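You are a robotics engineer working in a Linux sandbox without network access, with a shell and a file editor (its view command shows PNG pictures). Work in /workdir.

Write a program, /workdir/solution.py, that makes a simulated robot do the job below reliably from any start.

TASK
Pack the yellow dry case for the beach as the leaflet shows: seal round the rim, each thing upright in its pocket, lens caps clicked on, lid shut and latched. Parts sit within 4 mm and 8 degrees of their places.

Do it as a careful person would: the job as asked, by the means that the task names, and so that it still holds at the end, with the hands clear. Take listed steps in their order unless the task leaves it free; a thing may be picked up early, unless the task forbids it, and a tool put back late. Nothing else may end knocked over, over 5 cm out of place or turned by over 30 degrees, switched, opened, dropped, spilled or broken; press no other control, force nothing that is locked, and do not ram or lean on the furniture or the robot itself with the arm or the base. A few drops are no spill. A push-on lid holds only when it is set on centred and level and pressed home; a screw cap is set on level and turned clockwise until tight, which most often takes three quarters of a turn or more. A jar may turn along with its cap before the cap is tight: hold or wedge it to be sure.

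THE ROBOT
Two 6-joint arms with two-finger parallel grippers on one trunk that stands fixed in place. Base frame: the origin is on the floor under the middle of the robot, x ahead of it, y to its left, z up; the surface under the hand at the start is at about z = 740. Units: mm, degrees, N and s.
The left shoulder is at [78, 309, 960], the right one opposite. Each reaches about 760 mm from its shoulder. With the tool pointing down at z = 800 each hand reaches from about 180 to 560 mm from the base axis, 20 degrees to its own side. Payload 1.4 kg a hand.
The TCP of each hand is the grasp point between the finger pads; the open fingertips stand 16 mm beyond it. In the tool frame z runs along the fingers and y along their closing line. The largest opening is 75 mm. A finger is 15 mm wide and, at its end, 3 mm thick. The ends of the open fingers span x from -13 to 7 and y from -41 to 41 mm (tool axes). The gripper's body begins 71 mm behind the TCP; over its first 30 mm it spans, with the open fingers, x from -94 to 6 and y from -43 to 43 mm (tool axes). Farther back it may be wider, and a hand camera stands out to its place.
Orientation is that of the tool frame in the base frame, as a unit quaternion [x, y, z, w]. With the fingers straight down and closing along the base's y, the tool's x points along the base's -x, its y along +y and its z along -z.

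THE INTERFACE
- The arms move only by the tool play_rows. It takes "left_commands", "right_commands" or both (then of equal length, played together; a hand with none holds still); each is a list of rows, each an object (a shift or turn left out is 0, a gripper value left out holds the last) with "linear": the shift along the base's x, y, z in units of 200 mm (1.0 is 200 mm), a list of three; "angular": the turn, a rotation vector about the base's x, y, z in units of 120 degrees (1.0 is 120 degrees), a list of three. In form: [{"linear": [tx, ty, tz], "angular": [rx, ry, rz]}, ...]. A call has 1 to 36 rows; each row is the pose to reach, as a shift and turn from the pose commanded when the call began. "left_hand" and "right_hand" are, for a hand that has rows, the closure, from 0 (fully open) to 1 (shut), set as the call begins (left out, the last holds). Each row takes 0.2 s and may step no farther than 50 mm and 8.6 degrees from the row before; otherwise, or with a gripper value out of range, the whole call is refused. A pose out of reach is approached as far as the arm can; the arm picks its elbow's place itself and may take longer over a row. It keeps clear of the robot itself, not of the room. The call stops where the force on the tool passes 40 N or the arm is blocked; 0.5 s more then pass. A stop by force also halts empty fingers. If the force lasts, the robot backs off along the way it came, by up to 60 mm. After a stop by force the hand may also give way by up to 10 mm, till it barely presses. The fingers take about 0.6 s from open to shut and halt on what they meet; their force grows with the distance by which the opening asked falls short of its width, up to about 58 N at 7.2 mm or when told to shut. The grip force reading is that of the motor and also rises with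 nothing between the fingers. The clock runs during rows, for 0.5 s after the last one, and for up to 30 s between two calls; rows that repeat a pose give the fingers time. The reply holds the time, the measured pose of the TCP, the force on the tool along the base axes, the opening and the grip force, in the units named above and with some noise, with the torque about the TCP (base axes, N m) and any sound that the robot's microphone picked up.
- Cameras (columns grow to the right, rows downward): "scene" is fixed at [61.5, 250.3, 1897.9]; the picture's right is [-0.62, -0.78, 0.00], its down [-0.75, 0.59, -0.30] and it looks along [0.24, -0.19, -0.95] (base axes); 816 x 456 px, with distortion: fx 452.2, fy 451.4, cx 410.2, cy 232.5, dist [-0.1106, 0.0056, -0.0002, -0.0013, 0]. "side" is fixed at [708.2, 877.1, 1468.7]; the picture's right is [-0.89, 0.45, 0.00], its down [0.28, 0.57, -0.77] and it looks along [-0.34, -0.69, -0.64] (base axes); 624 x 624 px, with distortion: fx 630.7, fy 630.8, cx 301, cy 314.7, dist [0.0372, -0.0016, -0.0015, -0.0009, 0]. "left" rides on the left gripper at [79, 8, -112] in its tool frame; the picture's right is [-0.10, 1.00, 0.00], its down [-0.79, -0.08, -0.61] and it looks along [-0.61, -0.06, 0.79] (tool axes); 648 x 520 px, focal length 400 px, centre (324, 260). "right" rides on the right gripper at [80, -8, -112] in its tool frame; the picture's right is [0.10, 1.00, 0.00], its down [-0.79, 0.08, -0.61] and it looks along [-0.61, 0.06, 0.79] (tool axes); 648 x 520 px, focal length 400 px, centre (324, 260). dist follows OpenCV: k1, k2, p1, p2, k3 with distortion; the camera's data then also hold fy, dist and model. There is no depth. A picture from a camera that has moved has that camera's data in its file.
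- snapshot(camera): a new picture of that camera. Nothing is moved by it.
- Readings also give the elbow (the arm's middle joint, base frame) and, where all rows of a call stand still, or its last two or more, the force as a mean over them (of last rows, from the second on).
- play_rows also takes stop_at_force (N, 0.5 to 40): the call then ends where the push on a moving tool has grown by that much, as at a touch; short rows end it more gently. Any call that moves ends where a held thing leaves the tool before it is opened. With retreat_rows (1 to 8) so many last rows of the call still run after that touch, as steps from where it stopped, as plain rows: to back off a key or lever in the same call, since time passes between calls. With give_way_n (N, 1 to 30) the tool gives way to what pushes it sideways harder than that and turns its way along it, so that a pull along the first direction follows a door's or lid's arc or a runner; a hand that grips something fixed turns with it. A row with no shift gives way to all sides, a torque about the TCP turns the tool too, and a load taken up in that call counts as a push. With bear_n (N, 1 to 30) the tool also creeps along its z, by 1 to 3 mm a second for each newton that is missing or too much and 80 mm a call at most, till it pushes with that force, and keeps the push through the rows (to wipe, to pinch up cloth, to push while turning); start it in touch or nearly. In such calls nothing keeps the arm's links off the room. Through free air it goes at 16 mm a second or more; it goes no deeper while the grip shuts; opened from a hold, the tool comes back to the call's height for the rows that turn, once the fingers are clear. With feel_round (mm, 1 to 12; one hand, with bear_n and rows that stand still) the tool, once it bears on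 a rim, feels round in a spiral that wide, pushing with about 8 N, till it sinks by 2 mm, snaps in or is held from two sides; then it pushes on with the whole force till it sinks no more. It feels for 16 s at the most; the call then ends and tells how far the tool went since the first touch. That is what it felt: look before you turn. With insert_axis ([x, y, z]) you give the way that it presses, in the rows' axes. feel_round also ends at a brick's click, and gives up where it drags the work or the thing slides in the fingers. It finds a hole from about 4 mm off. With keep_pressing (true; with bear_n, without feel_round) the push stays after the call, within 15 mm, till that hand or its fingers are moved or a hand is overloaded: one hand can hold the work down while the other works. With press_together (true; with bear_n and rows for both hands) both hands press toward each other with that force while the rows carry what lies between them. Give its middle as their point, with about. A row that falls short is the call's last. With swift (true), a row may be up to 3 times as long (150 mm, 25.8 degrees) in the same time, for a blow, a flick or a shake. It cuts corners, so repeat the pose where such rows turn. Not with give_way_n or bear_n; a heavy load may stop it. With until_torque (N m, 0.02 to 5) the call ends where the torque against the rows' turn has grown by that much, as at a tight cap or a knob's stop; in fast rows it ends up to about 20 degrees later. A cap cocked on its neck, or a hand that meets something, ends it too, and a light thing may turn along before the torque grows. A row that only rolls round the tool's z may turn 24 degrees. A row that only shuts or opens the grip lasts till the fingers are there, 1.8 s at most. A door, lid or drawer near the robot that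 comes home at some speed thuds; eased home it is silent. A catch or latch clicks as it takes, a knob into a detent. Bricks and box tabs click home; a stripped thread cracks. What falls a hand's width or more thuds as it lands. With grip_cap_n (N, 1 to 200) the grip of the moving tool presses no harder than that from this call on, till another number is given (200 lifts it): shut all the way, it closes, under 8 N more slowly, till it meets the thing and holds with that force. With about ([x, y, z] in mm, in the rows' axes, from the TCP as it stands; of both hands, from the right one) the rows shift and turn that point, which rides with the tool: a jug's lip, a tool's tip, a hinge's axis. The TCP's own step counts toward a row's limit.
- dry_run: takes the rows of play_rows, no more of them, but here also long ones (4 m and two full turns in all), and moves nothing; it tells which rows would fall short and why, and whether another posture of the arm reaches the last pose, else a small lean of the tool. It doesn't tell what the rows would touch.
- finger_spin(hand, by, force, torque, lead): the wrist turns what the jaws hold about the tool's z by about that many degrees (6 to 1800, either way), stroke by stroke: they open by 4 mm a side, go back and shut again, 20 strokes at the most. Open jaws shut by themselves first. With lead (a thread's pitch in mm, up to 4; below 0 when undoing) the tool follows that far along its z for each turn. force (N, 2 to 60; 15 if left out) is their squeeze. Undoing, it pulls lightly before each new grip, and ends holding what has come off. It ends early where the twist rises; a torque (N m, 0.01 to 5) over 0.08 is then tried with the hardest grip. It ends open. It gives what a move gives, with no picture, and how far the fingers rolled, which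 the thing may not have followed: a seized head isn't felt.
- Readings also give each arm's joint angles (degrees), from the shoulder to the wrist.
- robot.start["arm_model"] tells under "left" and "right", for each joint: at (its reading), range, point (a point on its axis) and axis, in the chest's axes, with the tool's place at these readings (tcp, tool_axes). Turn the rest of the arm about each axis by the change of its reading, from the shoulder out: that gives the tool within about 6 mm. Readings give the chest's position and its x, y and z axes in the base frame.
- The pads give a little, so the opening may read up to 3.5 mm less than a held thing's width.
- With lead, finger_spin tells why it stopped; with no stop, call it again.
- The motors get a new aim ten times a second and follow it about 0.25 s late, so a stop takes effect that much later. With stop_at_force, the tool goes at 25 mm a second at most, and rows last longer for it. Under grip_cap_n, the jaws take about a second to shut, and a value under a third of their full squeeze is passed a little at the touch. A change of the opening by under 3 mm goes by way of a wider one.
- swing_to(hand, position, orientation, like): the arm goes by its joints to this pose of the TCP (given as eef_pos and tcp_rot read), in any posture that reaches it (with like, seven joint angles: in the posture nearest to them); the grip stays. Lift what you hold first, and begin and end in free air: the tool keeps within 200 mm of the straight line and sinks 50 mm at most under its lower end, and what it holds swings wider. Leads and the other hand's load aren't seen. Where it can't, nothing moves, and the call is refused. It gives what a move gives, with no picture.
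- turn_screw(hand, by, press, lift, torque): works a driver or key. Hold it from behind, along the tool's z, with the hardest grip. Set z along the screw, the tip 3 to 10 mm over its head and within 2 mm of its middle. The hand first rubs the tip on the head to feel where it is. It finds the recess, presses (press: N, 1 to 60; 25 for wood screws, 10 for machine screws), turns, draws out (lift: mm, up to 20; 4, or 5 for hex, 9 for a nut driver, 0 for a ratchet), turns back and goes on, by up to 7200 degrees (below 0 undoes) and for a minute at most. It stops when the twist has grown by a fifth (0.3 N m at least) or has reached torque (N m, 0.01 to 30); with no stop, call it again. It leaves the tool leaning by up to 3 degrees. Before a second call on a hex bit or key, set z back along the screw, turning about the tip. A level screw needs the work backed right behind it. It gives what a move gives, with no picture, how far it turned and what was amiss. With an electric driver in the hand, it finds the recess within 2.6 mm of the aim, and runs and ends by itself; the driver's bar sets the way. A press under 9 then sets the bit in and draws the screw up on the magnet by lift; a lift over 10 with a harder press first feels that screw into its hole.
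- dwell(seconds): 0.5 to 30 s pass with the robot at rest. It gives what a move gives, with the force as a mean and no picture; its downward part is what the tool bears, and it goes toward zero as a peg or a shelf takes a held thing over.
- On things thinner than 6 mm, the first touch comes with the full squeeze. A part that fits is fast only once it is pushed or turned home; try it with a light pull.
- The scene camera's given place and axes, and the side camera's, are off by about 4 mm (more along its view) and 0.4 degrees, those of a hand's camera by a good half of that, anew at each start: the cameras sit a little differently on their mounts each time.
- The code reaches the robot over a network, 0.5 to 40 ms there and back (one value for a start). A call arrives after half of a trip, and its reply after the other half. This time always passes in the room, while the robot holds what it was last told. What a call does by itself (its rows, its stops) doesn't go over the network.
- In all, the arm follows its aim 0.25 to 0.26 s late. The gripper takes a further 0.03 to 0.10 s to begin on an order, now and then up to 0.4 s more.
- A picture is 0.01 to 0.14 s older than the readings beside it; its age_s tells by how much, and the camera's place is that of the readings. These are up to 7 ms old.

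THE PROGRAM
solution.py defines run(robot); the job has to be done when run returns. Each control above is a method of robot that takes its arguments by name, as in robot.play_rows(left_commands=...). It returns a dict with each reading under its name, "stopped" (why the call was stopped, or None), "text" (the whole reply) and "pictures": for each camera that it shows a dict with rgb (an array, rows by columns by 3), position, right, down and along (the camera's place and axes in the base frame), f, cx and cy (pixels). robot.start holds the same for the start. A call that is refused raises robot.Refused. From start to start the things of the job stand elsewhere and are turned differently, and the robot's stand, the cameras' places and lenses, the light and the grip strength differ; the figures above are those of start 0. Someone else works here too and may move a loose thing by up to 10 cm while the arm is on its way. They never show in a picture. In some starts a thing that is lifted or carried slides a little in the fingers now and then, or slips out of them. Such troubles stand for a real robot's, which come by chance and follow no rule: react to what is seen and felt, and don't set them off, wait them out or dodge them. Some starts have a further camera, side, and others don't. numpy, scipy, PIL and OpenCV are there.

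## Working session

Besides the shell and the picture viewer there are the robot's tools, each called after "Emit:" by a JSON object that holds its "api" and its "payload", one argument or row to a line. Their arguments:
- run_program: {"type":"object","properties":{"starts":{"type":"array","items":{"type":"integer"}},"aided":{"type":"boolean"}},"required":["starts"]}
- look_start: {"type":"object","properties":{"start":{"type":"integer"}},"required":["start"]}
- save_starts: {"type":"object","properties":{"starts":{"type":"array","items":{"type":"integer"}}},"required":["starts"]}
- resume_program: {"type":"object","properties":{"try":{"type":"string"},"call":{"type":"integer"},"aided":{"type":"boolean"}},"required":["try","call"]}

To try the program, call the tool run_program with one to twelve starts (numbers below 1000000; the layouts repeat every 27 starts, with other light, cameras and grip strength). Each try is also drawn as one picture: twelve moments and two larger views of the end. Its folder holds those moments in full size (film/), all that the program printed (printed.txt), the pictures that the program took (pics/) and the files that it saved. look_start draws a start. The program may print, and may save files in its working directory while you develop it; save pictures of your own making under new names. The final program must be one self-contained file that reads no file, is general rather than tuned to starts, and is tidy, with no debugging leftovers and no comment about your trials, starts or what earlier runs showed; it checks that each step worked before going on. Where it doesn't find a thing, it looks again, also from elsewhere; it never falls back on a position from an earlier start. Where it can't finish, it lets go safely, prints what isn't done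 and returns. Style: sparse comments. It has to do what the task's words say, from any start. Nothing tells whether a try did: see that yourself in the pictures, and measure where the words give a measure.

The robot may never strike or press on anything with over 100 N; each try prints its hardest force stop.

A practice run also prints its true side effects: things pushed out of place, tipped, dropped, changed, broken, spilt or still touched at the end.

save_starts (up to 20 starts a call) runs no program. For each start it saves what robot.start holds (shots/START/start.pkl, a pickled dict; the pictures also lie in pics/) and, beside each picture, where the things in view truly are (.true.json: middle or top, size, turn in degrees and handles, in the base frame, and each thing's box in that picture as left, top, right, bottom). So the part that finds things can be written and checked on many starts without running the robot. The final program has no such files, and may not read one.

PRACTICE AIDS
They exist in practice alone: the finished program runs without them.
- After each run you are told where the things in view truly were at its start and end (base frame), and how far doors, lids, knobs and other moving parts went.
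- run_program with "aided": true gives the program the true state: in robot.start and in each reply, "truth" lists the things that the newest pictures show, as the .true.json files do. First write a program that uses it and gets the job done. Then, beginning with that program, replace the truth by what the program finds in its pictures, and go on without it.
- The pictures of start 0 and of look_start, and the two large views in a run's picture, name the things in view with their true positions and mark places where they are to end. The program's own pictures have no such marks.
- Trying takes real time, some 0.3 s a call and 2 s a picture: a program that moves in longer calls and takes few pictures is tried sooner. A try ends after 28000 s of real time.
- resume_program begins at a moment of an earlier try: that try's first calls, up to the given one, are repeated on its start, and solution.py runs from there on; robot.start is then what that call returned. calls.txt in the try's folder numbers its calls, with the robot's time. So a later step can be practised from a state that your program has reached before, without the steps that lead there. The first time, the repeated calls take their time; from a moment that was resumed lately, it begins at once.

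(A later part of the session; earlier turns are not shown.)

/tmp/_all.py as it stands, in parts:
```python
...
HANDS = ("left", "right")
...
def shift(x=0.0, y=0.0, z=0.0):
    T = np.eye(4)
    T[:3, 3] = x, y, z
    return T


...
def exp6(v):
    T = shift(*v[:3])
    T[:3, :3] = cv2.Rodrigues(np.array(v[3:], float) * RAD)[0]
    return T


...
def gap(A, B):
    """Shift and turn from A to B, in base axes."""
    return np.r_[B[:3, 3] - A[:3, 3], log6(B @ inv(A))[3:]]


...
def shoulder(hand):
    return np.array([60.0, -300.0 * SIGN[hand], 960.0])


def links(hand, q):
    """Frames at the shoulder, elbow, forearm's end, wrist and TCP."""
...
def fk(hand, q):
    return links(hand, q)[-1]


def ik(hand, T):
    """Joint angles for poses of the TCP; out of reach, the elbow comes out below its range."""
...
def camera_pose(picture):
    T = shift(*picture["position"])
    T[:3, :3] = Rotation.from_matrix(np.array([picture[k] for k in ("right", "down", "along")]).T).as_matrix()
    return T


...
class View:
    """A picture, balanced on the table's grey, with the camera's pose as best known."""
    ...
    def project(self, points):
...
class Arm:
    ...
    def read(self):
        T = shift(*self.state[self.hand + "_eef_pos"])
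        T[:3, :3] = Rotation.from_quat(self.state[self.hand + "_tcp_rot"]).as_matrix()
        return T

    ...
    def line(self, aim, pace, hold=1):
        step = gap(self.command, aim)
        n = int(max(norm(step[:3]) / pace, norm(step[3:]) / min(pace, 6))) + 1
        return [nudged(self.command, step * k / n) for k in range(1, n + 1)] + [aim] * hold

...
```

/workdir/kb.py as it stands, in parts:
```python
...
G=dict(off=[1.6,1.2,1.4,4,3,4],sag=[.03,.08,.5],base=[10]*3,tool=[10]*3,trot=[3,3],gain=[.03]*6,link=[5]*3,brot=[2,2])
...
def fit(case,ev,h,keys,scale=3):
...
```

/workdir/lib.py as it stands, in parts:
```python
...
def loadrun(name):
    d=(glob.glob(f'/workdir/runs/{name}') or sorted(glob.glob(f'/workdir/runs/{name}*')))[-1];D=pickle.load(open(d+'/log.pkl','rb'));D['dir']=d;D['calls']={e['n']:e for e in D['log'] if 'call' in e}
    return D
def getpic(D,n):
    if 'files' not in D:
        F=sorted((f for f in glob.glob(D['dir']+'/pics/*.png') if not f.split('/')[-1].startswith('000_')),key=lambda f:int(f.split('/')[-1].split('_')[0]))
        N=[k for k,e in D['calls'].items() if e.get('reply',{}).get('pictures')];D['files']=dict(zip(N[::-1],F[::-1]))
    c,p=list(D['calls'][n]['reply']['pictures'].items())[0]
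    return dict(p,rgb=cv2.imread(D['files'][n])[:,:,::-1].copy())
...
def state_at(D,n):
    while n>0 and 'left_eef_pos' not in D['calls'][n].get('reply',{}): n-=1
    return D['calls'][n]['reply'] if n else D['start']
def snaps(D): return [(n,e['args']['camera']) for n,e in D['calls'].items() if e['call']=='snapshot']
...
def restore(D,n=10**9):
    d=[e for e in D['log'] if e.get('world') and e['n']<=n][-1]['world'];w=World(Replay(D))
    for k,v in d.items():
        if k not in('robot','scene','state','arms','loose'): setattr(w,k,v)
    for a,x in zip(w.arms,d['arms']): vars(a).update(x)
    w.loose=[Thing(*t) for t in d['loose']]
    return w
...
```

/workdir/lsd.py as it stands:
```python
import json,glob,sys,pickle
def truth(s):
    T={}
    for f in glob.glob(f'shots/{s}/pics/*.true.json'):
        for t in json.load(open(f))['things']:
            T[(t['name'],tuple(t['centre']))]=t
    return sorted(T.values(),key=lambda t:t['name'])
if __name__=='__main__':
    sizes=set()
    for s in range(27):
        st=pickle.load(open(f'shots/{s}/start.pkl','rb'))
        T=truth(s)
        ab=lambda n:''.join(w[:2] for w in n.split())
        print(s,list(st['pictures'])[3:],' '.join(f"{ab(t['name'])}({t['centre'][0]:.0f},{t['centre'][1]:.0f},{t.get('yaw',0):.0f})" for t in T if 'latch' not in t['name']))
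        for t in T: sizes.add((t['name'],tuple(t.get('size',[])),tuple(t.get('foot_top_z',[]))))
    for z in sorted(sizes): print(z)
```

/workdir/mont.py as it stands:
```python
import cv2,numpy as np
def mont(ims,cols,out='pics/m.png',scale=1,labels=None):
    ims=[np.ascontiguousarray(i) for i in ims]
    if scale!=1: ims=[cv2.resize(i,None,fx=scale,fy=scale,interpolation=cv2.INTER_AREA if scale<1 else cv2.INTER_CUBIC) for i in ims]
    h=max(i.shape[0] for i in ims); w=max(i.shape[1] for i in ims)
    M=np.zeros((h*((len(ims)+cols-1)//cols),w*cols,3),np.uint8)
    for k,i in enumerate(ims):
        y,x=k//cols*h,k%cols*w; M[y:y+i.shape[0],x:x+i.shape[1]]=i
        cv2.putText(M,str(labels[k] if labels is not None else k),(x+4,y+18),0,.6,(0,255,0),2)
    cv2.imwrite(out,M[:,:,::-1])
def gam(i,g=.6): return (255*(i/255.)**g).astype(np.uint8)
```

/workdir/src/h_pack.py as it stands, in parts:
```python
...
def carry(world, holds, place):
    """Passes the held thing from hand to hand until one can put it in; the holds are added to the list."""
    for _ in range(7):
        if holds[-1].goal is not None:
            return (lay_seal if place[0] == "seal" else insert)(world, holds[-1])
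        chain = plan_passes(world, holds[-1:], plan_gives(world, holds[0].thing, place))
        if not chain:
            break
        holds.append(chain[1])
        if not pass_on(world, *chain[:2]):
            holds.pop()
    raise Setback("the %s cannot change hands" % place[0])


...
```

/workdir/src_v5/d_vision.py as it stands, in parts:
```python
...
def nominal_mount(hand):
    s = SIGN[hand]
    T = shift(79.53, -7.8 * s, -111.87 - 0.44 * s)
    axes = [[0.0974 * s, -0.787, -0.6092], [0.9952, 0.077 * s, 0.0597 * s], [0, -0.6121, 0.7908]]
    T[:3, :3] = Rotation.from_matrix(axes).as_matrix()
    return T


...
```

```bash
cd /workdir; export OMP_NUM_THREADS=1; cat > /tmp/k4.py <<'E'
import kb
from kb import *
m0=kb.model
qref=np.array((0,0,90,90,0,0.))
G['base']=[2,2,2];G['off']=[.6,.8,.8,4,3,4];G['tool']=[.5,.5,1];G['gain']=[.005]*6;G['brot']=[.3,.4];G['link']=[1.5]*3
def run(keys):
    M={k:np.zeros(len(G[k])) for k in keys}
    def model(h,Q,S,p):
        p={k:p[k]+M[k] for k in p}
        d=fk(h,qref+p['off']+[0,.3,.3,0,0,0])[:3,3]-fk(h,qref)[:3,3]
        return shift(*-d)@m0(h,Q,S,p)
    kb.model=model
    for it in range(4):
        out=[(n,h,*fit(case,ev,h,keys,1)) for n,_,case,ev in R if n[:3]>='027' for h in HANDS if sum(e[1]==h for e in ev)>10]
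        for k in keys: M[k]=M[k]+(1.5 if it<3 else 1)*np.mean([o[2][k] for o in out],0)*([1,1,1,0,0,0] if k=='off' else 1)
    A=np.vstack([o[4] for o in out]);B=np.vstack([o[5] for o in out])
    print(keys[2:],'cost',round(sum(o[3] for o in out)),np.sqrt((A**2).mean(0)),np.median(abs(B),0),np.percentile(abs(B),95,0))
    print('    mean',{k:M[k]*(100 if k=='gain' else 1) for k in keys})
    print('    std',{k:np.std([o[2][k] for o in out],0)*(100 if k=='gain' else 1) for k in keys},flush=True)
    print('    L-R',{k:(np.mean([o[2][k] for o in out if o[1]=='left'],0)-np.mean([o[2][k] for o in out if o[1]=='right'],0))*(100 if k=='gain' else 1) for k in keys},flush=True)
for k in ([],['brot'],['gain'],['tool'],['brot','gain','tool']): run(['off','sag','base']+k)
E
python3 - < /tmp/k4.py | sed 's/array//g'
```

```text
['base'] cost 2488 [1.17 1.04 0.85 0.12 0.15 0.14] [1.55 1.33 0.98] [5.85 4.58 3.05]
    mean {'off': ([ 0.18, -0.67, -0.78,  0.  ,  0.  ,  0.  ]), 'sag': ([ 0.03, -0.03,  0.25]), 'base': ([ 1.25, -0.88,  2.56])}
    std {'off': ([0.44, 0.41, 0.4 , 2.76, 1.62, 2.34]), 'sag': ([0.02, 0.03, 0.16]), 'base': ([0.86, 1.56, 1.1 ])}
    L-R {'off': ([ 0.02, -0.51,  0.34, -0.64,  0.81,  0.62]), 'sag': ([ 0.01, -0.01,  0.  ]), 'base': ([-0.28,  1.85, -0.  ])}
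['base', 'brot'] cost 2067 [1.15 0.98 0.65 0.11 0.13 0.12] [1.42 1.09 1.06] [5.43 3.39 3.16]
    mean {'off': ([ 0.18, -0.5 , -0.52,  0.  ,  0.  ,  0.  ]), 'sag': ([ 0.03, -0.09,  0.27]), 'base': ([ 0.51, -0.64,  0.97]), 'brot': ([-0.1 , -0.31])}
    std {'off': ([0.45, 0.26, 0.32, 2.75, 1.56, 2.31]), 'sag': ([0.01, 0.03, 0.17]), 'base': ([0.7 , 1.26, 1.31]), 'brot': ([0.29, 0.21])}
    L-R {'off': ([ 0.01, -0.03,  0.12, -0.56,  0.21,  0.44]), 'sag': ([ 0.01,  0.  , -0.  ]), 'base': ([ 0.29,  0.48, -0.89]), 'brot': ([ 0.51, -0.15])}
['base', 'gain'] cost 2289 [1.13 1.02 0.8  0.12 0.14 0.14] [1.27 1.26 0.92] [4.84 4.26 3.14]
    mean {'off': ([ 0.19, -0.37, -0.14,  0.  ,  0.  ,  0.  ]), 'sag': ([ 0.  , -0.08,  0.38]), 'base': ([ 1.84, -0.72,  0.34]), 'gain': ([-0.1 , -0.08, -0.41,  0.01, -0.36, -0.02])}
    std {'off': ([0.43, 0.33, 0.28, 2.68, 1.61, 2.34]), 'sag': ([0.01, 0.03, 0.16]), 'base': ([0.74, 1.41, 0.56]), 'gain': ([0.23, 0.21, 0.18, 0.18, 0.22, 0.05])}
    L-R {'off': ([-0.08, -0.31,  0.22, -0.58,  0.8 ,  0.59]), 'sag': ([ 0.  , -0.01,  0.07]), 'base': ([-0.1 ,  1.24, -0.23]), 'gain': ([-0.02,  0.13, -0.01,  0.1 ,  0.19, -0.02])}
['base', 'tool'] cost 2207 [1.02 0.84 0.8  0.13 0.15 0.14] [1.29 1.16 0.94] [5.64 4.09 3.18]
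    mean {'off': ([ 0.16, -1.12, -0.56,  0.  ,  0.  ,  0.  ]), 'sag': ([ 0.05, -0.02,  0.21]), 'base': ([ 0.52, -0.74,  1.71]), 'tool': ([-0.88,  0.17, -0.97])}
    std {'off': ([0.44, 0.37, 0.42, 2.8 , 1.62, 2.35]), 'sag': ([0.02, 0.03, 0.16]), 'base': ([0.82, 1.34, 1.03]), 'tool': ([0.22, 0.28, 0.49])}
    L-R {'off': ([ 0.03, -0.48,  0.5 , -0.76,  0.8 ,  0.63]), 'sag': ([ 0.01, -0.02,  0.05]), 'base': ([-0.  ,  1.25,  0.21]), 'tool': ([-0.02, -0.4 ,  0.51])}
['base', 'brot', 'gain', 'tool'] cost 1592 [0.94 0.78 0.6  0.1  0.12 0.12] [0.78 0.82 0.86] [4.99 3.23 2.32]
    mean {'off': ([ 0.18, -0.02, -0.41,  0.  ,  0.  ,  0.  ]), 'sag': ([ 0.02, -0.08,  0.31]), 'base': ([ 1.44, -0.53, -0.88]), 'brot': ([-0.  , -0.66]), 'gain': ([-0.2 ,  0.18, -0.08, -0.04, -0.69, -0.02]), 'tool': ([-0.87,  0.15,  0.15])}
    std {'off': ([0.44, 0.28, 0.27, 2.7 , 1.53, 2.31]), 'sag': ([0.01, 0.02, 0.13]), 'base': ([0.56, 1.29, 0.74]), 'brot': ([0.13, 0.2 ]), 'gain': ([0.2 , 0.12, 0.19, 0.14, 0.17, 0.04]), 'tool': ([0.19, 0.19, 0.3 ])}
    L-R {'off': ([-0.17, -0.12,  0.28, -0.65,  0.2 ,  0.4 ]), 'sag': ([ 0.  , -0.01,  0.02]), 'base': ([ 0.19,  0.49, -0.51]), 'brot': ([ 0.02, -0.09]), 'gain': ([ 0.1 ,  0.01, -0.01,  0.03,  0.02, -0.01]), 'tool': ([-0.03, -0.1 ,  0.29])}
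```

```bash
cd /workdir; export OMP_NUM_THREADS=1; python3 - <<'E'
s=open('/tmp/k4.py').read()
s=s.replace("return shift(*-d)@m0(h,Q,S,p)","T=shift(*-d)@m0(h,Q,S,p)\n        if 'wrot' in p: T[:,:3,:3]=exp6([0,0,0,*p['wrot']])[:3,:3]@T[:,:3,:3]\n        return T")
s=s.replace("for k in ([],['brot'],['gain'],['tool'],['brot','gain','tool'])","G['wrot']=[.3]*3\nfor k in (['wrot','gain','tool'],['wrot','brot','gain','tool','link','trot'])").replace("range(4)","range(7)").replace("it<3","it<6")
open('/tmp/k5.py','w').write(s)
E
python3 - < /tmp/k5.py | sed 's/array//g'
```

```text
['base', 'wrot', 'gain', 'tool'] cost 1702 [0.97 0.81 0.67 0.1  0.12 0.12] [0.73 0.77 1.02] [4.89 3.   2.98]
    mean {'off': ([ 0.14, -0.33, -0.15,  0.  ,  0.  ,  0.  ]), 'sag': ([ 0.01, -0.12,  0.39]), 'base': ([ 1.14, -0.45,  0.64]), 'wrot': ([-0.03, -0.49,  0.06]), 'gain': ([-0.18,  0.13, -0.14,  0.12, -0.55, -0.02]), 'tool': ([-0.94,  0.1 , -0.34])}
    std {'off': ([0.4 , 0.25, 0.29, 2.72, 1.5 , 2.32]), 'sag': ([0.01, 0.02, 0.14]), 'base': ([0.55, 1.15, 0.63]), 'wrot': ([0.22, 0.17, 0.16]), 'gain': ([0.17, 0.14, 0.2 , 0.13, 0.17, 0.04]), 'tool': ([0.21, 0.19, 0.35])}
    L-R {'off': ([-0.14, -0.21,  0.32, -0.57,  0.15,  0.39]), 'sag': ([-0.  , -0.02,  0.04]), 'base': ([ 0.18,  0.36, -0.09]), 'wrot': ([ 0.26, -0.03, -0.01]), 'gain': ([ 0.07,  0.06,  0.01,  0.07,  0.06, -0.02]), 'tool': ([-0.08,  0.02,  0.18])}
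['base', 'wrot', 'brot', 'gain', 'tool', 'link', 'trot'] cost 1401 [0.92 0.75 0.57 0.09 0.09 0.11] [0.72 0.7  0.77] [5.16 2.83 2.07]
    mean {'off': ([ 0.16,  0.07, -0.47,  0.  ,  0.  ,  0.  ]), 'sag': ([ 0.03, -0.09,  0.35]), 'base': ([ 2.65, -0.36, -0.7 ]), 'wrot': ([0.01, 0.1 , 0.05]), 'brot': ([-0.  , -0.78]), 'gain': ([-0.12,  0.26,  0.23,  0.25, -0.68, -0.02]), 'tool': ([-0.79,  0.11,  0.24]), 'link': ([-1.25, -0.28, -1.03]), 'trot': ([-0.01, -0.06])}
    std {'off': ([0.41, 0.23, 0.24, 2.79, 1.51, 2.31]), 'sag': ([0.  , 0.02, 0.13]), 'base': ([0.49, 1.14, 0.54]), 'wrot': ([0.1 , 0.09, 0.16]), 'brot': ([0.1 , 0.18]), 'gain': ([0.15, 0.11, 0.15, 0.12, 0.19, 0.03]), 'tool': ([0.17, 0.19, 0.28]), 'link': ([0.33, 0.52, 0.37]), 'trot': ([0.06, 0.07])}
    L-R {'off': ([-0.13, -0.06,  0.27, -0.67,  0.19,  0.4 ]), 'sag': ([ 0.  , -0.01,  0.02]), 'base': ([ 0.4 ,  0.09, -0.33]), 'wrot': ([ 0.08, -0.04,  0.01]), 'brot': ([-0.03, -0.08]), 'gain': ([ 0.09, -0.01,  0.03, -0.01,  0.09, -0.02]), 'tool': ([-0.01, -0.17,  0.24]), 'link': ([-0.09,  0.04,  0.16]), 'trot': ([-0.04, -0.03])}
```

```bash
cd /workdir; export OMP_NUM_THREADS=1; cat src/c_plan.py; python3 - <<'E'
from lib import *
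ims=[]
for r in ('028_start5','028_start24'):
    D=loadrun(r);p=D['start']['pictures']['scene'];v=View(p,camera_pose(p));im=cv2.resize(gam(p['rgb']),None,fx=3,fy=3,interpolation=cv2.INTER_CUBIC)
    print({k:D['start']['arm_model']['right'][k] for k in D['start']['arm_model']['right']} if r[-1]=='5' else '')
    for h in HANDS:
        T0=shift(*D['start'][h+'_eef_pos']);T0[:3,:3]=Rotation.from_quat(D['start'][h+'_tcp_rot']).as_matrix()
        P=[shoulder(h)-(0,0,107)]+[L[:3,3] for L in links(h,ik(h,T0))]
        uv=(v.project(np.array(P))*3+1).astype(int)
        for a,b in zip(uv,uv[1:]): cv2.line(im,tuple(a),tuple(b),(255,0,0),1);cv2.circle(im,tuple(a),3,(0,255,0),-1)
    c=uv[1];ims.append(im[c[1]-260:c[1]+160,c[0]-260:c[0]+200])
cv2.imwrite('pics/m.png',np.hstack(ims)[:,:,::-1])
E
```

```text
# ---------------------------------------------------------------- clearance

# Sections of a finger: z, the x of its slanted edge, its thickness.
FINGER = np.array([(16, -5, 2.7), (-12, -30, 7.5), (-37, -53, 18), (-45, -68, 21), (-50, -92, 22), (-66, -92, 22)])
FINGER_STEPS = [[np.interp(-z, -FINGER[:, 0], column) for column in FINGER.T]
                for z in (16, 10, 3, -5, -14, -23, -32, -41, -50, -64)]


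def finger_points():
    points = []
    for z, edge, thick in FINGER_STEPS:
        for x in np.linspace(edge, 6, int((6 - edge) / (9 if z > -20 else 18)) + 2):
            points.append((x, thick, z, 0))
            if -60 < z < 0:
                points.append((x, 0, z, 0))
    return np.array(points, float)


FINGER_BALLS = finger_points()
BODY_BALLS = np.array([(x, y, -76, 13) for x in (-82, -57, -31, -6) for y in (-36, -12, 12, 36)]
                      + [(-44, 0, z, 27) for z in (-105, -135, -165)] + [(-76, 0, -98, 18)]
                      + [(x, 0, -119, 9) for x in (0, 20, 40, 60)] + [(88, y, -121, 21) for y in (-8, 8)], float)


def hand_balls(opening):
    finger = FINGER_BALLS + [0, opening / 2, 0, 0]
    return np.vstack([finger, finger * [1, -1, 1, 1], BODY_BALLS])


def arm_balls(hand, q, opening):
    """Balls (x, y, z, radius) that cover the arm, for each row of joint angles."""
    top, elbow, fore, wrist, tcp = links(hand, np.atleast_2d(q))
    groups = ((tcp, hand_balls(opening)),
              (wrist, np.array([(-45, 0, 0, 36), (-65, 0, 0, 38.0)])),
              (fore, np.array([(0, 0, 0, 45.0)])),
              (elbow, np.array([(0, 0, z, 45.0) for z in (0, 50, 100, 150, 200)])),
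              (top, np.array([(0, 0, z, 38.0) for z in (0, 50, 100, 150, 200)])))
    return np.concatenate([moved_balls(T, B) for T, B in groups], 1)


def moved_balls(T, B):
    out = np.empty((len(T), len(B), 4))
    out[..., :3] = B[:, :3] @ T[:, :3, :3].transpose(0, 2, 1) + T[:, None, :3, 3]
    out[..., 3] = B[:, 3]
    return out


class Solid:
    """A box, or a cylinder about its z, between two corners in the frame T."""

    def __init__(self, T, low, high, is_round=False, margin=0.0):
        low, high = np.array(low, float), np.array(high, float)
        self.T = T @ shift(*(low + high) / 2)
        self.half, self.is_round, self.margin = (high - low) / 2, is_round, margin

    def distance(self, P):
        d = abs((P - self.T[:3, 3]) @ self.T[:3, :3])
        if self.is_round:
            d[..., 0], d[..., 1] = np.hypot(d[..., 0], d[..., 1]), 0
        d -= self.half
        inside = np.minimum(np.maximum(np.maximum(d[..., 0], d[..., 1]), d[..., 2]), 0)
        d = np.maximum(d, 0)
        return np.sqrt(np.einsum("...i,...i", d, d)) + inside - self.margin


def clearance(balls, solids, enough=25.0):
    """Least distance between each set of balls and the solids, capped at enough."""
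    least = np.full(len(balls), enough)
    if not len(balls):
        return least
    low = (balls[..., :3] - balls[..., 3:]).min(1) - enough
    high = (balls[..., :3] + balls[..., 3:]).max(1) + enough
    for solid in solids:
        extent = abs(solid.T[:3, :3]) @ solid.half + solid.margin
        near = ((solid.T[:3, 3] + extent > low) & (solid.T[:3, 3] - extent < high)).all(1)
        if near.any():
            B = balls[near]
            least[near] = np.minimum(least[near], (solid.distance(B[..., :3]) - B[..., 3]).min(1))
    return least


def arm_clearance(hand, q, opening, solids, load=None, enough=25.0):
    """Clearance of the arm, and of the balls that it carries, from the solids and from itself."""
    q = np.atleast_2d(q)
    balls = arm_balls(hand, q, opening)
    camera, upper = balls[:, -14, None], balls[:, -5:]
    own = (norm(camera[..., :3] - upper[..., :3], axis=2) - camera[..., 3] - upper[..., 3]).min(1)
    if load is not None:
        balls = np.concatenate([moved_balls(fk(hand, q), load), balls], 1)
    column = Solid(shift(*shoulder(hand)), (-55, -55, -110), (55, 55, 45), True)
    return np.minimum.reduce([clearance(balls, solids, enough), clearance(balls[:, :-10], [column], enough), own])


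def hand_solids(T, width=None):
    """Given the width that it holds, the fingers are followed closely, with room to let go."""
    solids = [Solid(T, (-75, -30, -190), (-15, 30, -80), margin=8), Solid(T, (-95, -62, -110), (8, 62, -50), margin=6),
              Solid(T, (-20, -25, -140), (108, 25, -100), margin=8)]
    if width is None:
        return solids + [Solid(T, (-45, -52, -50), (8, 52, 16), margin=8)]
    for (tip, _, _), (root, edge, thick) in zip(FINGER_STEPS, FINGER_STEPS[1:-1]):
        for y in (width / 2, -width / 2 - 4 - thick):
            solids.append(Solid(T, (edge, y, root), (6, y + 4 + thick, tip)))
    return solids


def arm_solids(hand, q, width=None):
    top, elbow, fore, wrist, tcp = links(hand, q)
    return [Solid(top, (-40, -40, -60), (40, 40, 300), margin=8), Solid(elbow, (-50, -40, -45), (50, 40, 295), margin=8),
            Solid(wrist, (-95, -38, -75), (30, 38, 35), margin=8), *hand_solids(tcp, width)]


def joint_steps(hand, a, b, length, turn=7.0):
    """Joint angles from a to b, so dense that the TCP moves at most so far between two."""
    T = fk(hand, np.linspace(a, b, 9))
    steps = np.array([gap(A, B) for A, B in zip(T, T[1:])])
    n = 8.4 * max(norm(steps[:, :3], axis=1).max() / length, norm(steps[:, 3:], axis=1).max() / turn)
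    return np.linspace(a, b, int(max(n, abs(b - a).max() / 10)) + 2)


def route(hand, start, goal, free):
    """Corners of a clear way in joint space, from a lazily checked road map; free(q) gives clearances."""
    ends = np.array([start, goal])
    end_room, end_place = free(ends), fk(hand, ends)[:, :3, 3]

    def clear(q):
        away = norm(fk(hand, q)[:, None, :3, 3] - end_place, axis=2)
        return free(q) >= np.minimum(14, (end_room - 2 + 0.06 * away).min(1))

    if clear(joint_steps(hand, start, goal, 10, 4)).all():
        return ends
    rng = np.random.default_rng(0)
    for count, wide in ((80, 1.0), (250, 2.0)):
        nodes = start + rng.uniform(-0.25, 1.25, (count, 1)).clip(0, 1) * (goal - start)
        change = (rng.normal(size=(count, 6)) * [6, 8, 12, 10, 6, 14] - [0, 14, 0, 0, 0, 0])
        change *= wide * rng.uniform(0.15, 1.3, (count, 1))
        change[:, 3] -= 0.7 * (change[:, 1] + change[:, 2])
        nodes = np.clip(nodes + change, JOINT_LOW + [4, 4, 12, 4, 4, 4], JOINT_HIGH - 4)
        nodes = np.vstack([ends, nodes[clear(nodes)]])
        cost = norm((nodes[:, None] - nodes) * [2, 2, 1.5, 1, 1, 0.6], axis=2) + 5
        checked = set()
        while len(checked) < 3 * count:
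            before = dijkstra(cost, indices=1, return_predecessors=True)[1]
            if before[0] < 0:
                break
            way = [0]
            while way[-1] != 1:
                way.append(before[way[-1]])
            for a, b in zip(way, way[1:]):
                if (a, b) not in checked:
                    checked.add((a, b))
                    if not clear(joint_steps(hand, nodes[a], nodes[b], 10, 4)).all():
                        cost[a, b] = cost[b, a] = 0
                        break
            else:
                return nodes[way]
    return None
{'at': [-33.41, 4.77, 0.0, 94.56, 80.83, 90.47, -33.93], 'range': [[-148.0, 173.0], [-88.0, 118.0], [0.0, 0.0], [2.0, 175.0], [-88.0, 88.0], [2.0, 178.0], [-118.0, 118.0]], 'point': [[60.0, -300.0, -40.9], [76.7, -311.0, 0.0], [76.7, -311.0, 0.0], [95.0, -323.1, 263.1], [305.0, -461.6, 282.6], [337.7, -483.2, 208.5], [304.5, -461.7, 173.3]], 'axis': [[0.0, 0.0, 1.0], [0.5507, 0.8347, 0.0], [0.0, 0.0, 0.0], [0.5507, 0.8347, 0.0], [0.5507, 0.8347, 0.0], [-0.8347, 0.5507, 0.0027], [-0.0068, -0.0053, -1.0]], 'slides': [False, False, False, False, False, False, False], 'tcp': [259.7, -462.8, 42.6], 'tool_axes': [[-0.9999, -0.009, 0.0068], [-0.009, 0.9999, -0.0053], [-0.0068, -0.0053, -1.0]]}
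```

View /workdir/pics/m.png

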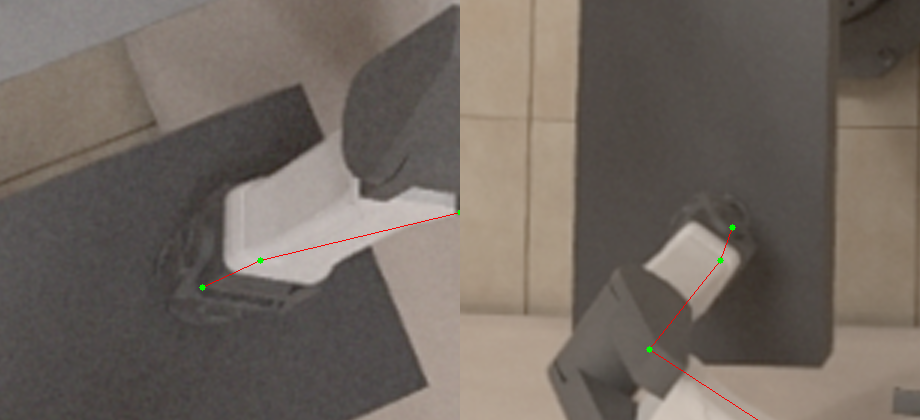

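```bash
cd /workdir; export OMP_NUM_THREADS=1; python3 - <<'E'
from lib import *
for r in ('028_start5','028_start24','028_start21'):
    D=loadrun(r)
    for h in HANDS:
      for n in (0,30,200,260):
        s=state_at(D,n);q=np.delete(s[h+'_joint angles'],2)-[0,0,0,0,90,0]
        T0=shift(*s[h+'_eef_pos']);T0[:3,:3]=Rotation.from_quat(s[h+'_tcp_rot']).as_matrix()
        print(r,h,n,q,ik(h,T0)-q,gap(T0,fk(h,q)))
E
```

```text
028_start5 left 0 [-33.2   4.4  96.9  78.6   0.4 -33.1] [66.44 -0.09 -0.    0.04  0.05 66.22] [   1.64 -320.51   -0.78   -0.18   -0.42   -0.22]
028_start5 left 30 [ -1.8 -51.6 115.   78.   -1.9   1.3] [ 3.66 -0.01 -0.08  0.02 -0.02 -2.54] [-0.29 -5.72 -0.47  1.6  -0.02 -5.63]
028_start5 left 200 [-50.  -51.9 114.5  78.7   0.7   4.6] [100.05   0.07   0.05  -0.07  -0.01  -9.23] [   2.9  -176.82    0.3     6.71    0.08 -107.15]
028_start5 left 260 [ 15.1  40.8  87.   46.8 -13.6 108.4] [ -30.25    0.06   -0.01    0.01   -0.07 -216.89] [ 22.44 317.96 -19.26 -14.86  38.63 167.39]
028_start5 right 0 [-33.4   4.8  94.6  80.8   0.5 -33.9] [-0.02 -0.03 -0.05 -0.02 -0.98  0.02] [ 1.41  2.57 -0.73  0.87 -0.45  0.04]
028_start5 right 30 [ 60.2   0.2 101.8  77.2  19.8  -7.3] [  0.11  -0.06   0.03  -0.06 -39.68   0.14] [-97.66  55.8   -3.89  19.62  34.48   0.62]
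028_start5 right 200 [ 15.8  32.7  94.7  35.3 -27.1 -74.6] [-0.08 -0.01 -0.04  0.1  54.22 -0.12] [  30.12 -148.55   36.71  -49.78  -14.1   -16.15]
028_start5 right 260 [  4.1 -54.4 115.9  71.2   3.4   3.4] [ 0.43  0.    0.01  0.01 -7.12  0.26] [-1.64 19.35  0.27  4.63  0.33  4.97]
028_start24 left 0 [18.3 16.5 88.  75.3  0.2 18.2] [-36.65  -0.05   0.02   0.05  -0.02 -36.44] [  0.05 218.66  -0.12   0.14   0.1    0.22]
028_start24 left 30 [ -1.1 -51.8 114.7  78.5  -1.4   2.3] [ 2.35  0.07  0.    0.09 -0.06 -4.59] [ 0.09 -1.18  0.26  2.9  -0.28 -5.91]
028_start24 left 200 [  2.8 -52.2 115.   78.3  -0.1   3.7] [-5.8   0.01 -0.    0.03  0.09 -7.56] [ 0.15 17.54  0.07  4.67 -0.06 -0.14]
028_start24 left 260 [ 19.1  39.2  94.4  36.3 -19.  -61.6] [-38.15   0.04  -0.06   0.1   -0.02 123.27] [ 31.29 209.04  24.87 -23.52  46.31 150.37]
028_start24 right 0 [-33.    4.8 102.   72.8   0.5 -32.7] [-0.03  0.05 -0.04  0.07 -0.98  0.01] [ 1.75  2.42 -0.36  0.77 -0.61  0.05]
028_start24 right 30 [ 48.9  23.7  76.3  75.1  23.1 -63.8] [ -0.03  -0.06  -0.06  -0.08 -46.21  -0.12] [-97.21  87.7  -31.54  30.13  34.81   3.94]
028_start24 right 200 [ -1.5 -52.5 115.7  82.1  -0.4  -3.6] [ 0.14  0.03 -0.07  0.03  0.73  0.06] [-0.07 -2.42 -0.21 -0.63  0.02 -0.51]
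028_start24 right 260 [ -0.3 -52.2 115.1  82.7   0.2  -2.6] [-0.06  0.01  0.01  0.04 -0.34 -0.08] [ 0.16  1.15  0.11  0.33 -0.06  0.18]
028_start21 left 0 [34.4 21.8 81.  77.4  0.2 34.3] [-68.81  -0.08   0.01  -0.    -0.01 -68.6 ] [ -0.53 417.31  -0.24  -0.18   0.28   0.21]
028_start21 left 30 [ -1.5 -52.  116.   82.4  -2.1  -1.2] [ 3.23  0.02  0.02 -0.   -0.13  2.49] [-0.39 -7.29  0.19 -1.27  0.06 -1.08]
028_start21 left 200 [ -1.2 -52.1 115.9  82.6  -0.9   0.4] [ 2.63 -0.09  0.05  0.04 -0.18 -0.62] [ 0.28 -3.63  0.19  0.49 -0.01 -3.04]
028_start21 left 260 [ -2.9 -51.9 115.5  82.9  -1.7  -0.8] [ 5.86 -0.03 -0.01 -0.03 -0.02  1.56] [ -0.59 -11.45  -0.12  -0.85   0.12  -4.54]
028_start21 right 0 [-43.6   3.6 103.4  72.9   0.4 -43.5] [ 0.08 -0.06  0.04 -0.03 -0.89  0.09] [ 1.57  1.53 -0.54  0.68 -0.58  0.02]
028_start21 right 30 [ 55.7  -0.4 103.4  77.1  20.9 -32.2] [ -0.02   0.06  -0.07   0.01 -41.82  -0.04] [-98.42  66.78 -16.8   23.58  34.54  -0.1 ]
028_start21 right 200 [  4.9   8.3 128.9  15.8   6.7  13.2] [ -0.01  -0.02   0.05   0.08 -13.33   0.03] [-3.78 38.51  2.34 11.84  0.91  6.08]
028_start21 right 260 [ 22.7  55.8  53.4  50.2 -31.8 -59.1] [-0.02  0.04 -0.04  0.09 63.56 -0.11] [  54.8  -166.89   37.51  -54.84  -23.01  -22.4 ]
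```

```bash
cd /workdir; export OMP_NUM_THREADS=1; python3 - <<'E'
from lib import *
D=loadrun('028_start5');ims=[]
n=[n for n,c in snaps(D) if c=='scene'][0]
for p,s in ((D['start']['pictures']['scene'],D['start']),(getpic(D,n),state_at(D,n))):
    v=View(p,camera_pose(p));im=cv2.resize(gam(p['rgb']),None,fx=3,fy=3,interpolation=cv2.INTER_CUBIC);row=[]
    for h,b in zip(HANDS,((7.6,-3,-2),(39,-6,-9))):
        T0=shift(*s[h+'_eef_pos']);T0[:3,:3]=Rotation.from_quat(s[h+'_tcp_rot']).as_matrix()
        P=np.array([shoulder(h)-(0,0,107)]+[L[:3,3] for L in links(h,ik(h,T0))][:3])
        for o,col in((0,(255,0,0)),(b,(0,0,255))):
          uv=(v.project(P+o)*3+1).astype(int)
          for a,c in zip(uv,uv[1:]): cv2.line(im,tuple(a),tuple(c),col,1);cv2.circle(im,tuple(a),3,col,-1)
        c=uv[0];row.append(cv2.getRectSubPix(im,(520,400),(float(c[0])+60,float(c[1])-40)))
    ims.append(np.hstack(row))
cv2.imwrite('pics/m.png',np.vstack(ims)[:,:,::-1])
E
```

```text
(no output)
```

View /workdir/pics/m.png

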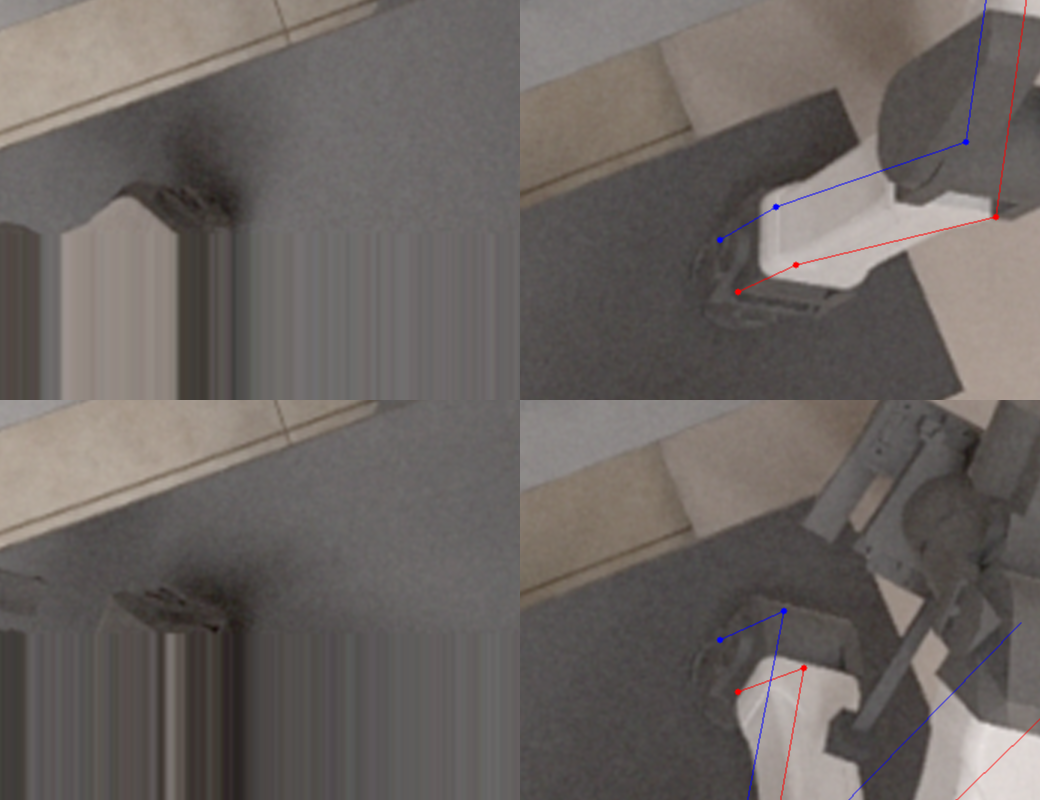

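```bash
cd /workdir; cp -r src src_v6; cat ed.py; cat src/i_close.py; grep -n "hand" src/d_vision.py src/b_shapes.py
```

```text
import glob
def sub(a,b,n=1):
    F=[f for f in sorted(glob.glob('/workdir/src/*.py')) if a in open(f).read()]
    assert len(F)==1 or (F and n!=1),(F,a[:70])
    for f in F:
        s=open(f).read();assert n!=1 or s.count(a)==1,(s.count(a),a[:70]);open(f,'w').write(s.replace(a,b))
def redef(name,new):
    """replaces a whole def/class, named by its first line's start"""
    F=[f for f in sorted(glob.glob('/workdir/src/*.py')) if '\n'+name in open(f).read()];assert len(F)==1,(F,name)
    L=open(F[0]).read().split('\n');I=[k for k,l in enumerate(L) if l.startswith(name)];assert len(I)==1,name
    i=I[0];ind=len(name)-len(name.lstrip());j=i+1
    while j<len(L) and (not L[j].strip() or len(L[j])-len(L[j].lstrip())>ind): j+=1
    while not L[j-1].strip(): j-=1
    if not new: i-=1 if ind else 2
    open(F[0],'w').write('\n'.join(L[:i]+(new.strip('\n').split('\n') if new else [])+L[j:]))


# ---------------------------------------------------------------- lid and latches

class Flap:
    """The lid or a latch. It is held across its width, so that it can pivot between the pads."""

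    def __init__(self, world, side=0):
        self.world, self.side, self.name = world, side, "latch" if side else "lid"
        self.point, self.width = ((0, -5, 49), 30) if side else ((0, -105, 52), 44)

    @property
    def angle(self):
        return self.world.latches[self.side] if self.side else self.world.lid

    @angle.setter
    def angle(self, angle):
        if self.side:
            self.world.latches[self.side] = angle
        else:
            self.world.lid = angle

    def frame(self, angle):
        return latch_frame(self.side, angle) if self.side else lid_frame(angle)

    def tool(self, angle, yaw, tilt):
        return self.world.case @ tool(apply(self.frame(angle), self.point), yaw, tilt) @ shift(z=-10)

    def angle_at(self, T):
        """Its angle when the pads hold it with the tool at T."""
        angles = np.arange(-10, 130, 0.5)
        points = (self.world.case @ self.frame(angles) @ [*self.point, 1])[:, :3]
        return angles[norm(points - apply(T, (0, 0, 10)), axis=1).argmin()]

    def plan(self, arm, end):
        """The cheapest run of the tool's tilt along the arc: (cost, yaw, angles, tilts)."""
        start, tilts = self.angle, np.arange(-30, 111, 2.5)
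        angles = np.linspace(start, end, int(abs(end - start) / 8) + 2)
        change = (tilts[:, None] - tilts) / 5
        plans = []
        for yaw in (90, -90):
            total, before = None, []
            for k, self.angle in enumerate(angles):
                poses, around = self.tool(self.angle, yaw, tilts), self.world.fixtures()
                cost = pose_costs(arm, poses, np.full(len(tilts), self.width + 12), around, 0, 0, 5, k in (0, len(angles) - 1))
                cost += (tilts / 150) ** 2
                if k:
                    ways = total + np.where(abs(change) > 3, np.inf, 0.05 * change ** 2)
                    before.append(ways.argmin(1))
                    cost += ways.min(1)
                total = cost
            path = [total.argmin()]
            for back in before[::-1]:
                path.insert(0, back[path[0]])
            plans.append((total.min(), yaw, angles, tilts[path]))
        self.angle = start
        return min(plans, key=lambda p: p[0])

    def sighting(self, arm):
        """How far the lid's handle is seen off its reckoned place."""
        T = self.world.case @ self.frame(self.angle)
        fit = Fit([shape_source(arm.look(), LID)], T, (2.5, 2.5, 4, 0.3, 0.3, 0.3), T @ shift(*self.point))
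        NOTE("handle", d=fit.step @ fit.basis, fit=fit)
        return apply(fit.T, self.point) - apply(T, self.point) if fit.quality > 0.45 else np.zeros(3)

    def grab(self, arm, yaw, angles, tilts):
        """Takes hold at the start of a plan; gives the tool's poses along it."""
        self.world.park(self.world.other(arm))
        arm.travel(way_out(self.tool(angles[0], yaw, tilts[0]), 45, 0), self.world.solids(arm), self.width + 14)
        off = np.zeros(3) if self.side else self.sighting(arm)
        stations = np.arange(4 * len(angles) - 3) / 4
        fine = [np.interp(stations, range(len(angles)), values) for values in (angles, tilts)]
        poses = [shift(*off * angle / angles[0]) @ self.tool(angle, yaw, tilt) for angle, tilt in zip(*fine)]
        if not arm.move(poses[0], 6) and norm(gap(arm.pose, poses[0])[:3]) < 7:
            arm.settle(poses[0], 0.8, 2)
            arm.grip(self.width - 3.4, 5)
        return poses

    def follow(self, arm, poses):
        """Goes on through the poses for as long as the flap comes along; tells whether it got to the last."""
        def follows():
            return abs(arm.opening - self.width) < 2 and norm(gap(arm.read, arm.command)[:3]) < 24

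        nearest = np.argmin([norm(gap(arm.true(arm.command), T)) for T in poses])
        for first in range(nearest + 1, len(poses), 8):
            if not follows() or arm.play([arm.aim(T) for T in poses[first:first + 8]]) or not follows():
                return False
            self.angle = self.angle_at(arm.pose)
            NOTE("swing", at=self.angle, lead=gap(arm.read, arm.command)[:3] @ self.world.case[:3, :3], width=arm.opening)
        return follows()

    def release(self, arm):
        arm.relax()
        arm.grip(self.width + 14, 4)
        arm.move(way_out(arm.pose, 45, 0), 8)

    def shut(self, ends):
        """Takes the flap to the first of these angles that a hand can follow it to; tells whether it clicked."""
        for end in ends:
            (cost, *plan), arm = min(((self.plan(arm, end), arm) for arm in self.world.arms), key=lambda p: p[0][0])
            if np.isfinite(cost):
                break
        else:
            raise Setback("no hand can follow the %s" % self.name)
        NOTE("plan", name=self.name, hand=arm.hand, end=end, yaw=plan[0], tilts=plan[2][[0, -1]])
        clicks = arm.clicks
        if self.follow(arm, self.grab(arm, *plan)) and self.side:
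            # The wrist is the softest joint, so the push is made by bending it.
            press_home(arm, np.cross(arm.pose[:3, :3] @ WRIST, self.world.case[:3, 0]) / 55, clicks, 36)
        self.release(arm)
        return arm.clicks > clicks


def colours_at(view, points):
    """The colours at those of the points that the view shows."""
    seen = view.sees(points)
    return View.sample(view.image, view.project(points))[seen]


def shut_lid(world):
    handle = np.array(list(itertools.product(range(-16, 17, 4), (-106, -102, -98), [56])))
    for _ in range(4):
        try:
            world.view_case((0, 20, LIP_Z))
            Flap(world).shut(range(0, 40, 3))
        except Setback as trouble:
            NOTE("SETBACK", why=str(trouble))
            pass
        world.lid = 0
        try:
            view, case = world.view_case((0, -70, LIP_Z))
            colours = colours_at(view, apply(case, handle))
            if len(colours) and np.mean(colours[:, 0] > 1.8 * colours[:, 2]) > 0.7:
                return
        except Setback:
            pass
        world.lid = LID_OPEN
    raise Setback("the lid does not shut")


def latch_angle(world, side):
    """The widest angle at which a view from above shows the latch's black tip."""
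    view, case = world.view_case((side * 55, -105, 45))
    tip = np.array(list(itertools.product(range(-10, 11, 4), [-5], (47, 50))))
    for angle in range(LATCH_OPEN, 0, -5):
        colours = colours_at(view, apply(case @ latch_frame(side, angle), tip))
        if len(colours) and np.mean(colours.max(1) < 0.48) > 0.6:
            return angle
    return 0


def shut_latch(world, side):
    latch = Flap(world, side)
    for _ in range(4):
        if latch.shut((0, 4, 8, 12)):
            latch.angle = 0
            return
        latch.angle = max(latch_angle(world, side), 5)
        NOTE("latch", angle=latch.angle)
    raise Setback("a latch does not catch")


# ---------------------------------------------------------------- the job

def run(robot):
    world = World(robot)
    try:
        world.survey()
        NOTE("ck", world=world)
        finish(world)
    except (Setback, robot.Refused) as trouble:
        missing = [place[0] for place in PLACES if place not in world.filled]
        missing += ["lid"] * bool(world.lid) + ["latch" for angle in world.latches.values() if angle]
        print("Stopped: %s. Not done: %s." % (trouble, ", ".join(missing)))
    for arm in world.arms:
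        try:
            world.park(arm)
        except Setback as trouble:
            print("The %s arm stays where it is: %s." % (arm.hand, trouble))


def finish(world):
    for place in PLACES:
        if place not in world.filled:
            pack(world, place)
    shut_lid(world)
    for side in (-1, 1):
        shut_latch(world, side)
    print("The case is packed, shut and latched.")
src/d_vision.py:5:def nominal_mount(hand):
src/d_vision.py:6:    s = SIGN[hand]
```

```bash
cd /workdir; export OMP_NUM_THREADS=1; grep -n -A22 "^def finger_source" src/d_vision.py; sed -n 3,16p src/d_vision.py; grep -n -B1 -A6 "FINGER" src/b_shapes.py src/d_vision.py | head -60; python3 - <<'E'
from lib import *
M={h:[] for h in HANDS};seen=set()
for d in sorted(glob.glob('runs/02[0-8]*'))[::-1]:
    if d.split('_')[1] in seen: continue
    try: D=loadrun(d[5:]);w=restore(D)
    except Exception: continue
    seen.add(d.split('_')[1])
    for a in w.arms: M[a.hand].append(gap(nominal_mount(a.hand),a.mount))
for h in HANDS: print(h,len(M[h]),np.mean(M[h],0),np.std(M[h],0))
E
```

```text
474:def finger_source(view, opening):
475-    border = np.array([(-44.7, 1.8, -28.4), (-12.7, -0.1, 7.8), (-2.7, 0.2, 17.3),
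476-                       (5.6, 2.8, 15.4), (5.9, 7.5, -11.8), (6, 17.9, -37)]) + (0.8, opening / 2, 0)
477-    rows = []
478-    for side, (k, count) in itertools.product((-1, 1), ((0, 16), (1, 9), (3, 14), (4, 20))):
479-        a, b = border[k:k + 2] * (1, side, 1)
480-        rows += [[*(a + (b - a) * t), *(b - a) / norm(b - a), 0, side * np.sign(k - 2), 0, 0.6, 0.6, 0.6]
481-                 for t in np.linspace(0.1, 0.9, count)]
482-    return view, view.T @ inv(view.mount), lambda *_: np.array(rows)
# ---------------------------------------------------------------- seeing

def nominal_mount(hand):
    s = SIGN[hand]
    T = shift(79.53, -7.8 * s, -111.87 - 0.44 * s)
    axes = [[0.0974 * s, -0.787, -0.6092], [0.9952, 0.077 * s, 0.0597 * s], [0, -0.6121, 0.7908]]
    T[:3, :3] = Rotation.from_matrix(axes).as_matrix()
    return T


def camera_pose(picture):
    T = shift(*picture["position"])
    T[:3, :3] = Rotation.from_matrix(np.array([picture[k] for k in ("right", "down", "along")]).T).as_matrix()
    return T
src/d_vision.py-25-    for side in (-1, 1):
src/d_vision.py:26:        for pair in zip(FINGER, FINGER[1:]):
src/d_vision.py-27-            points = [(x, side * (opening / 2 + y), z) for z, edge, t in pair for x in (edge, 6) for y in (0, t)]
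src/d_vision.py-28-            pieces.append(ConvexHull(points).equations - [0, 0, 0, grow])
src/d_vision.py-29-    return pieces + [ConvexHull(block(52, 26 + opening / 2, -75, -52, at=(-44, 0))).equations,
src/d_vision.py-30-                     ConvexHull(block(52, 45, -120, -62, at=(-44, 0))).equations]
src/d_vision.py-31-
src/d_vision.py-32-
left 35 [ 0.35 -0.29 -0.36  0.02  0.    0.01] [2.08 1.44 2.07 0.11 0.06 0.08]
right 35 [ 0.81 -0.25  0.74  0.    0.05  0.01] [2.07 1.2  2.2  0.08 0.06 0.08]
```

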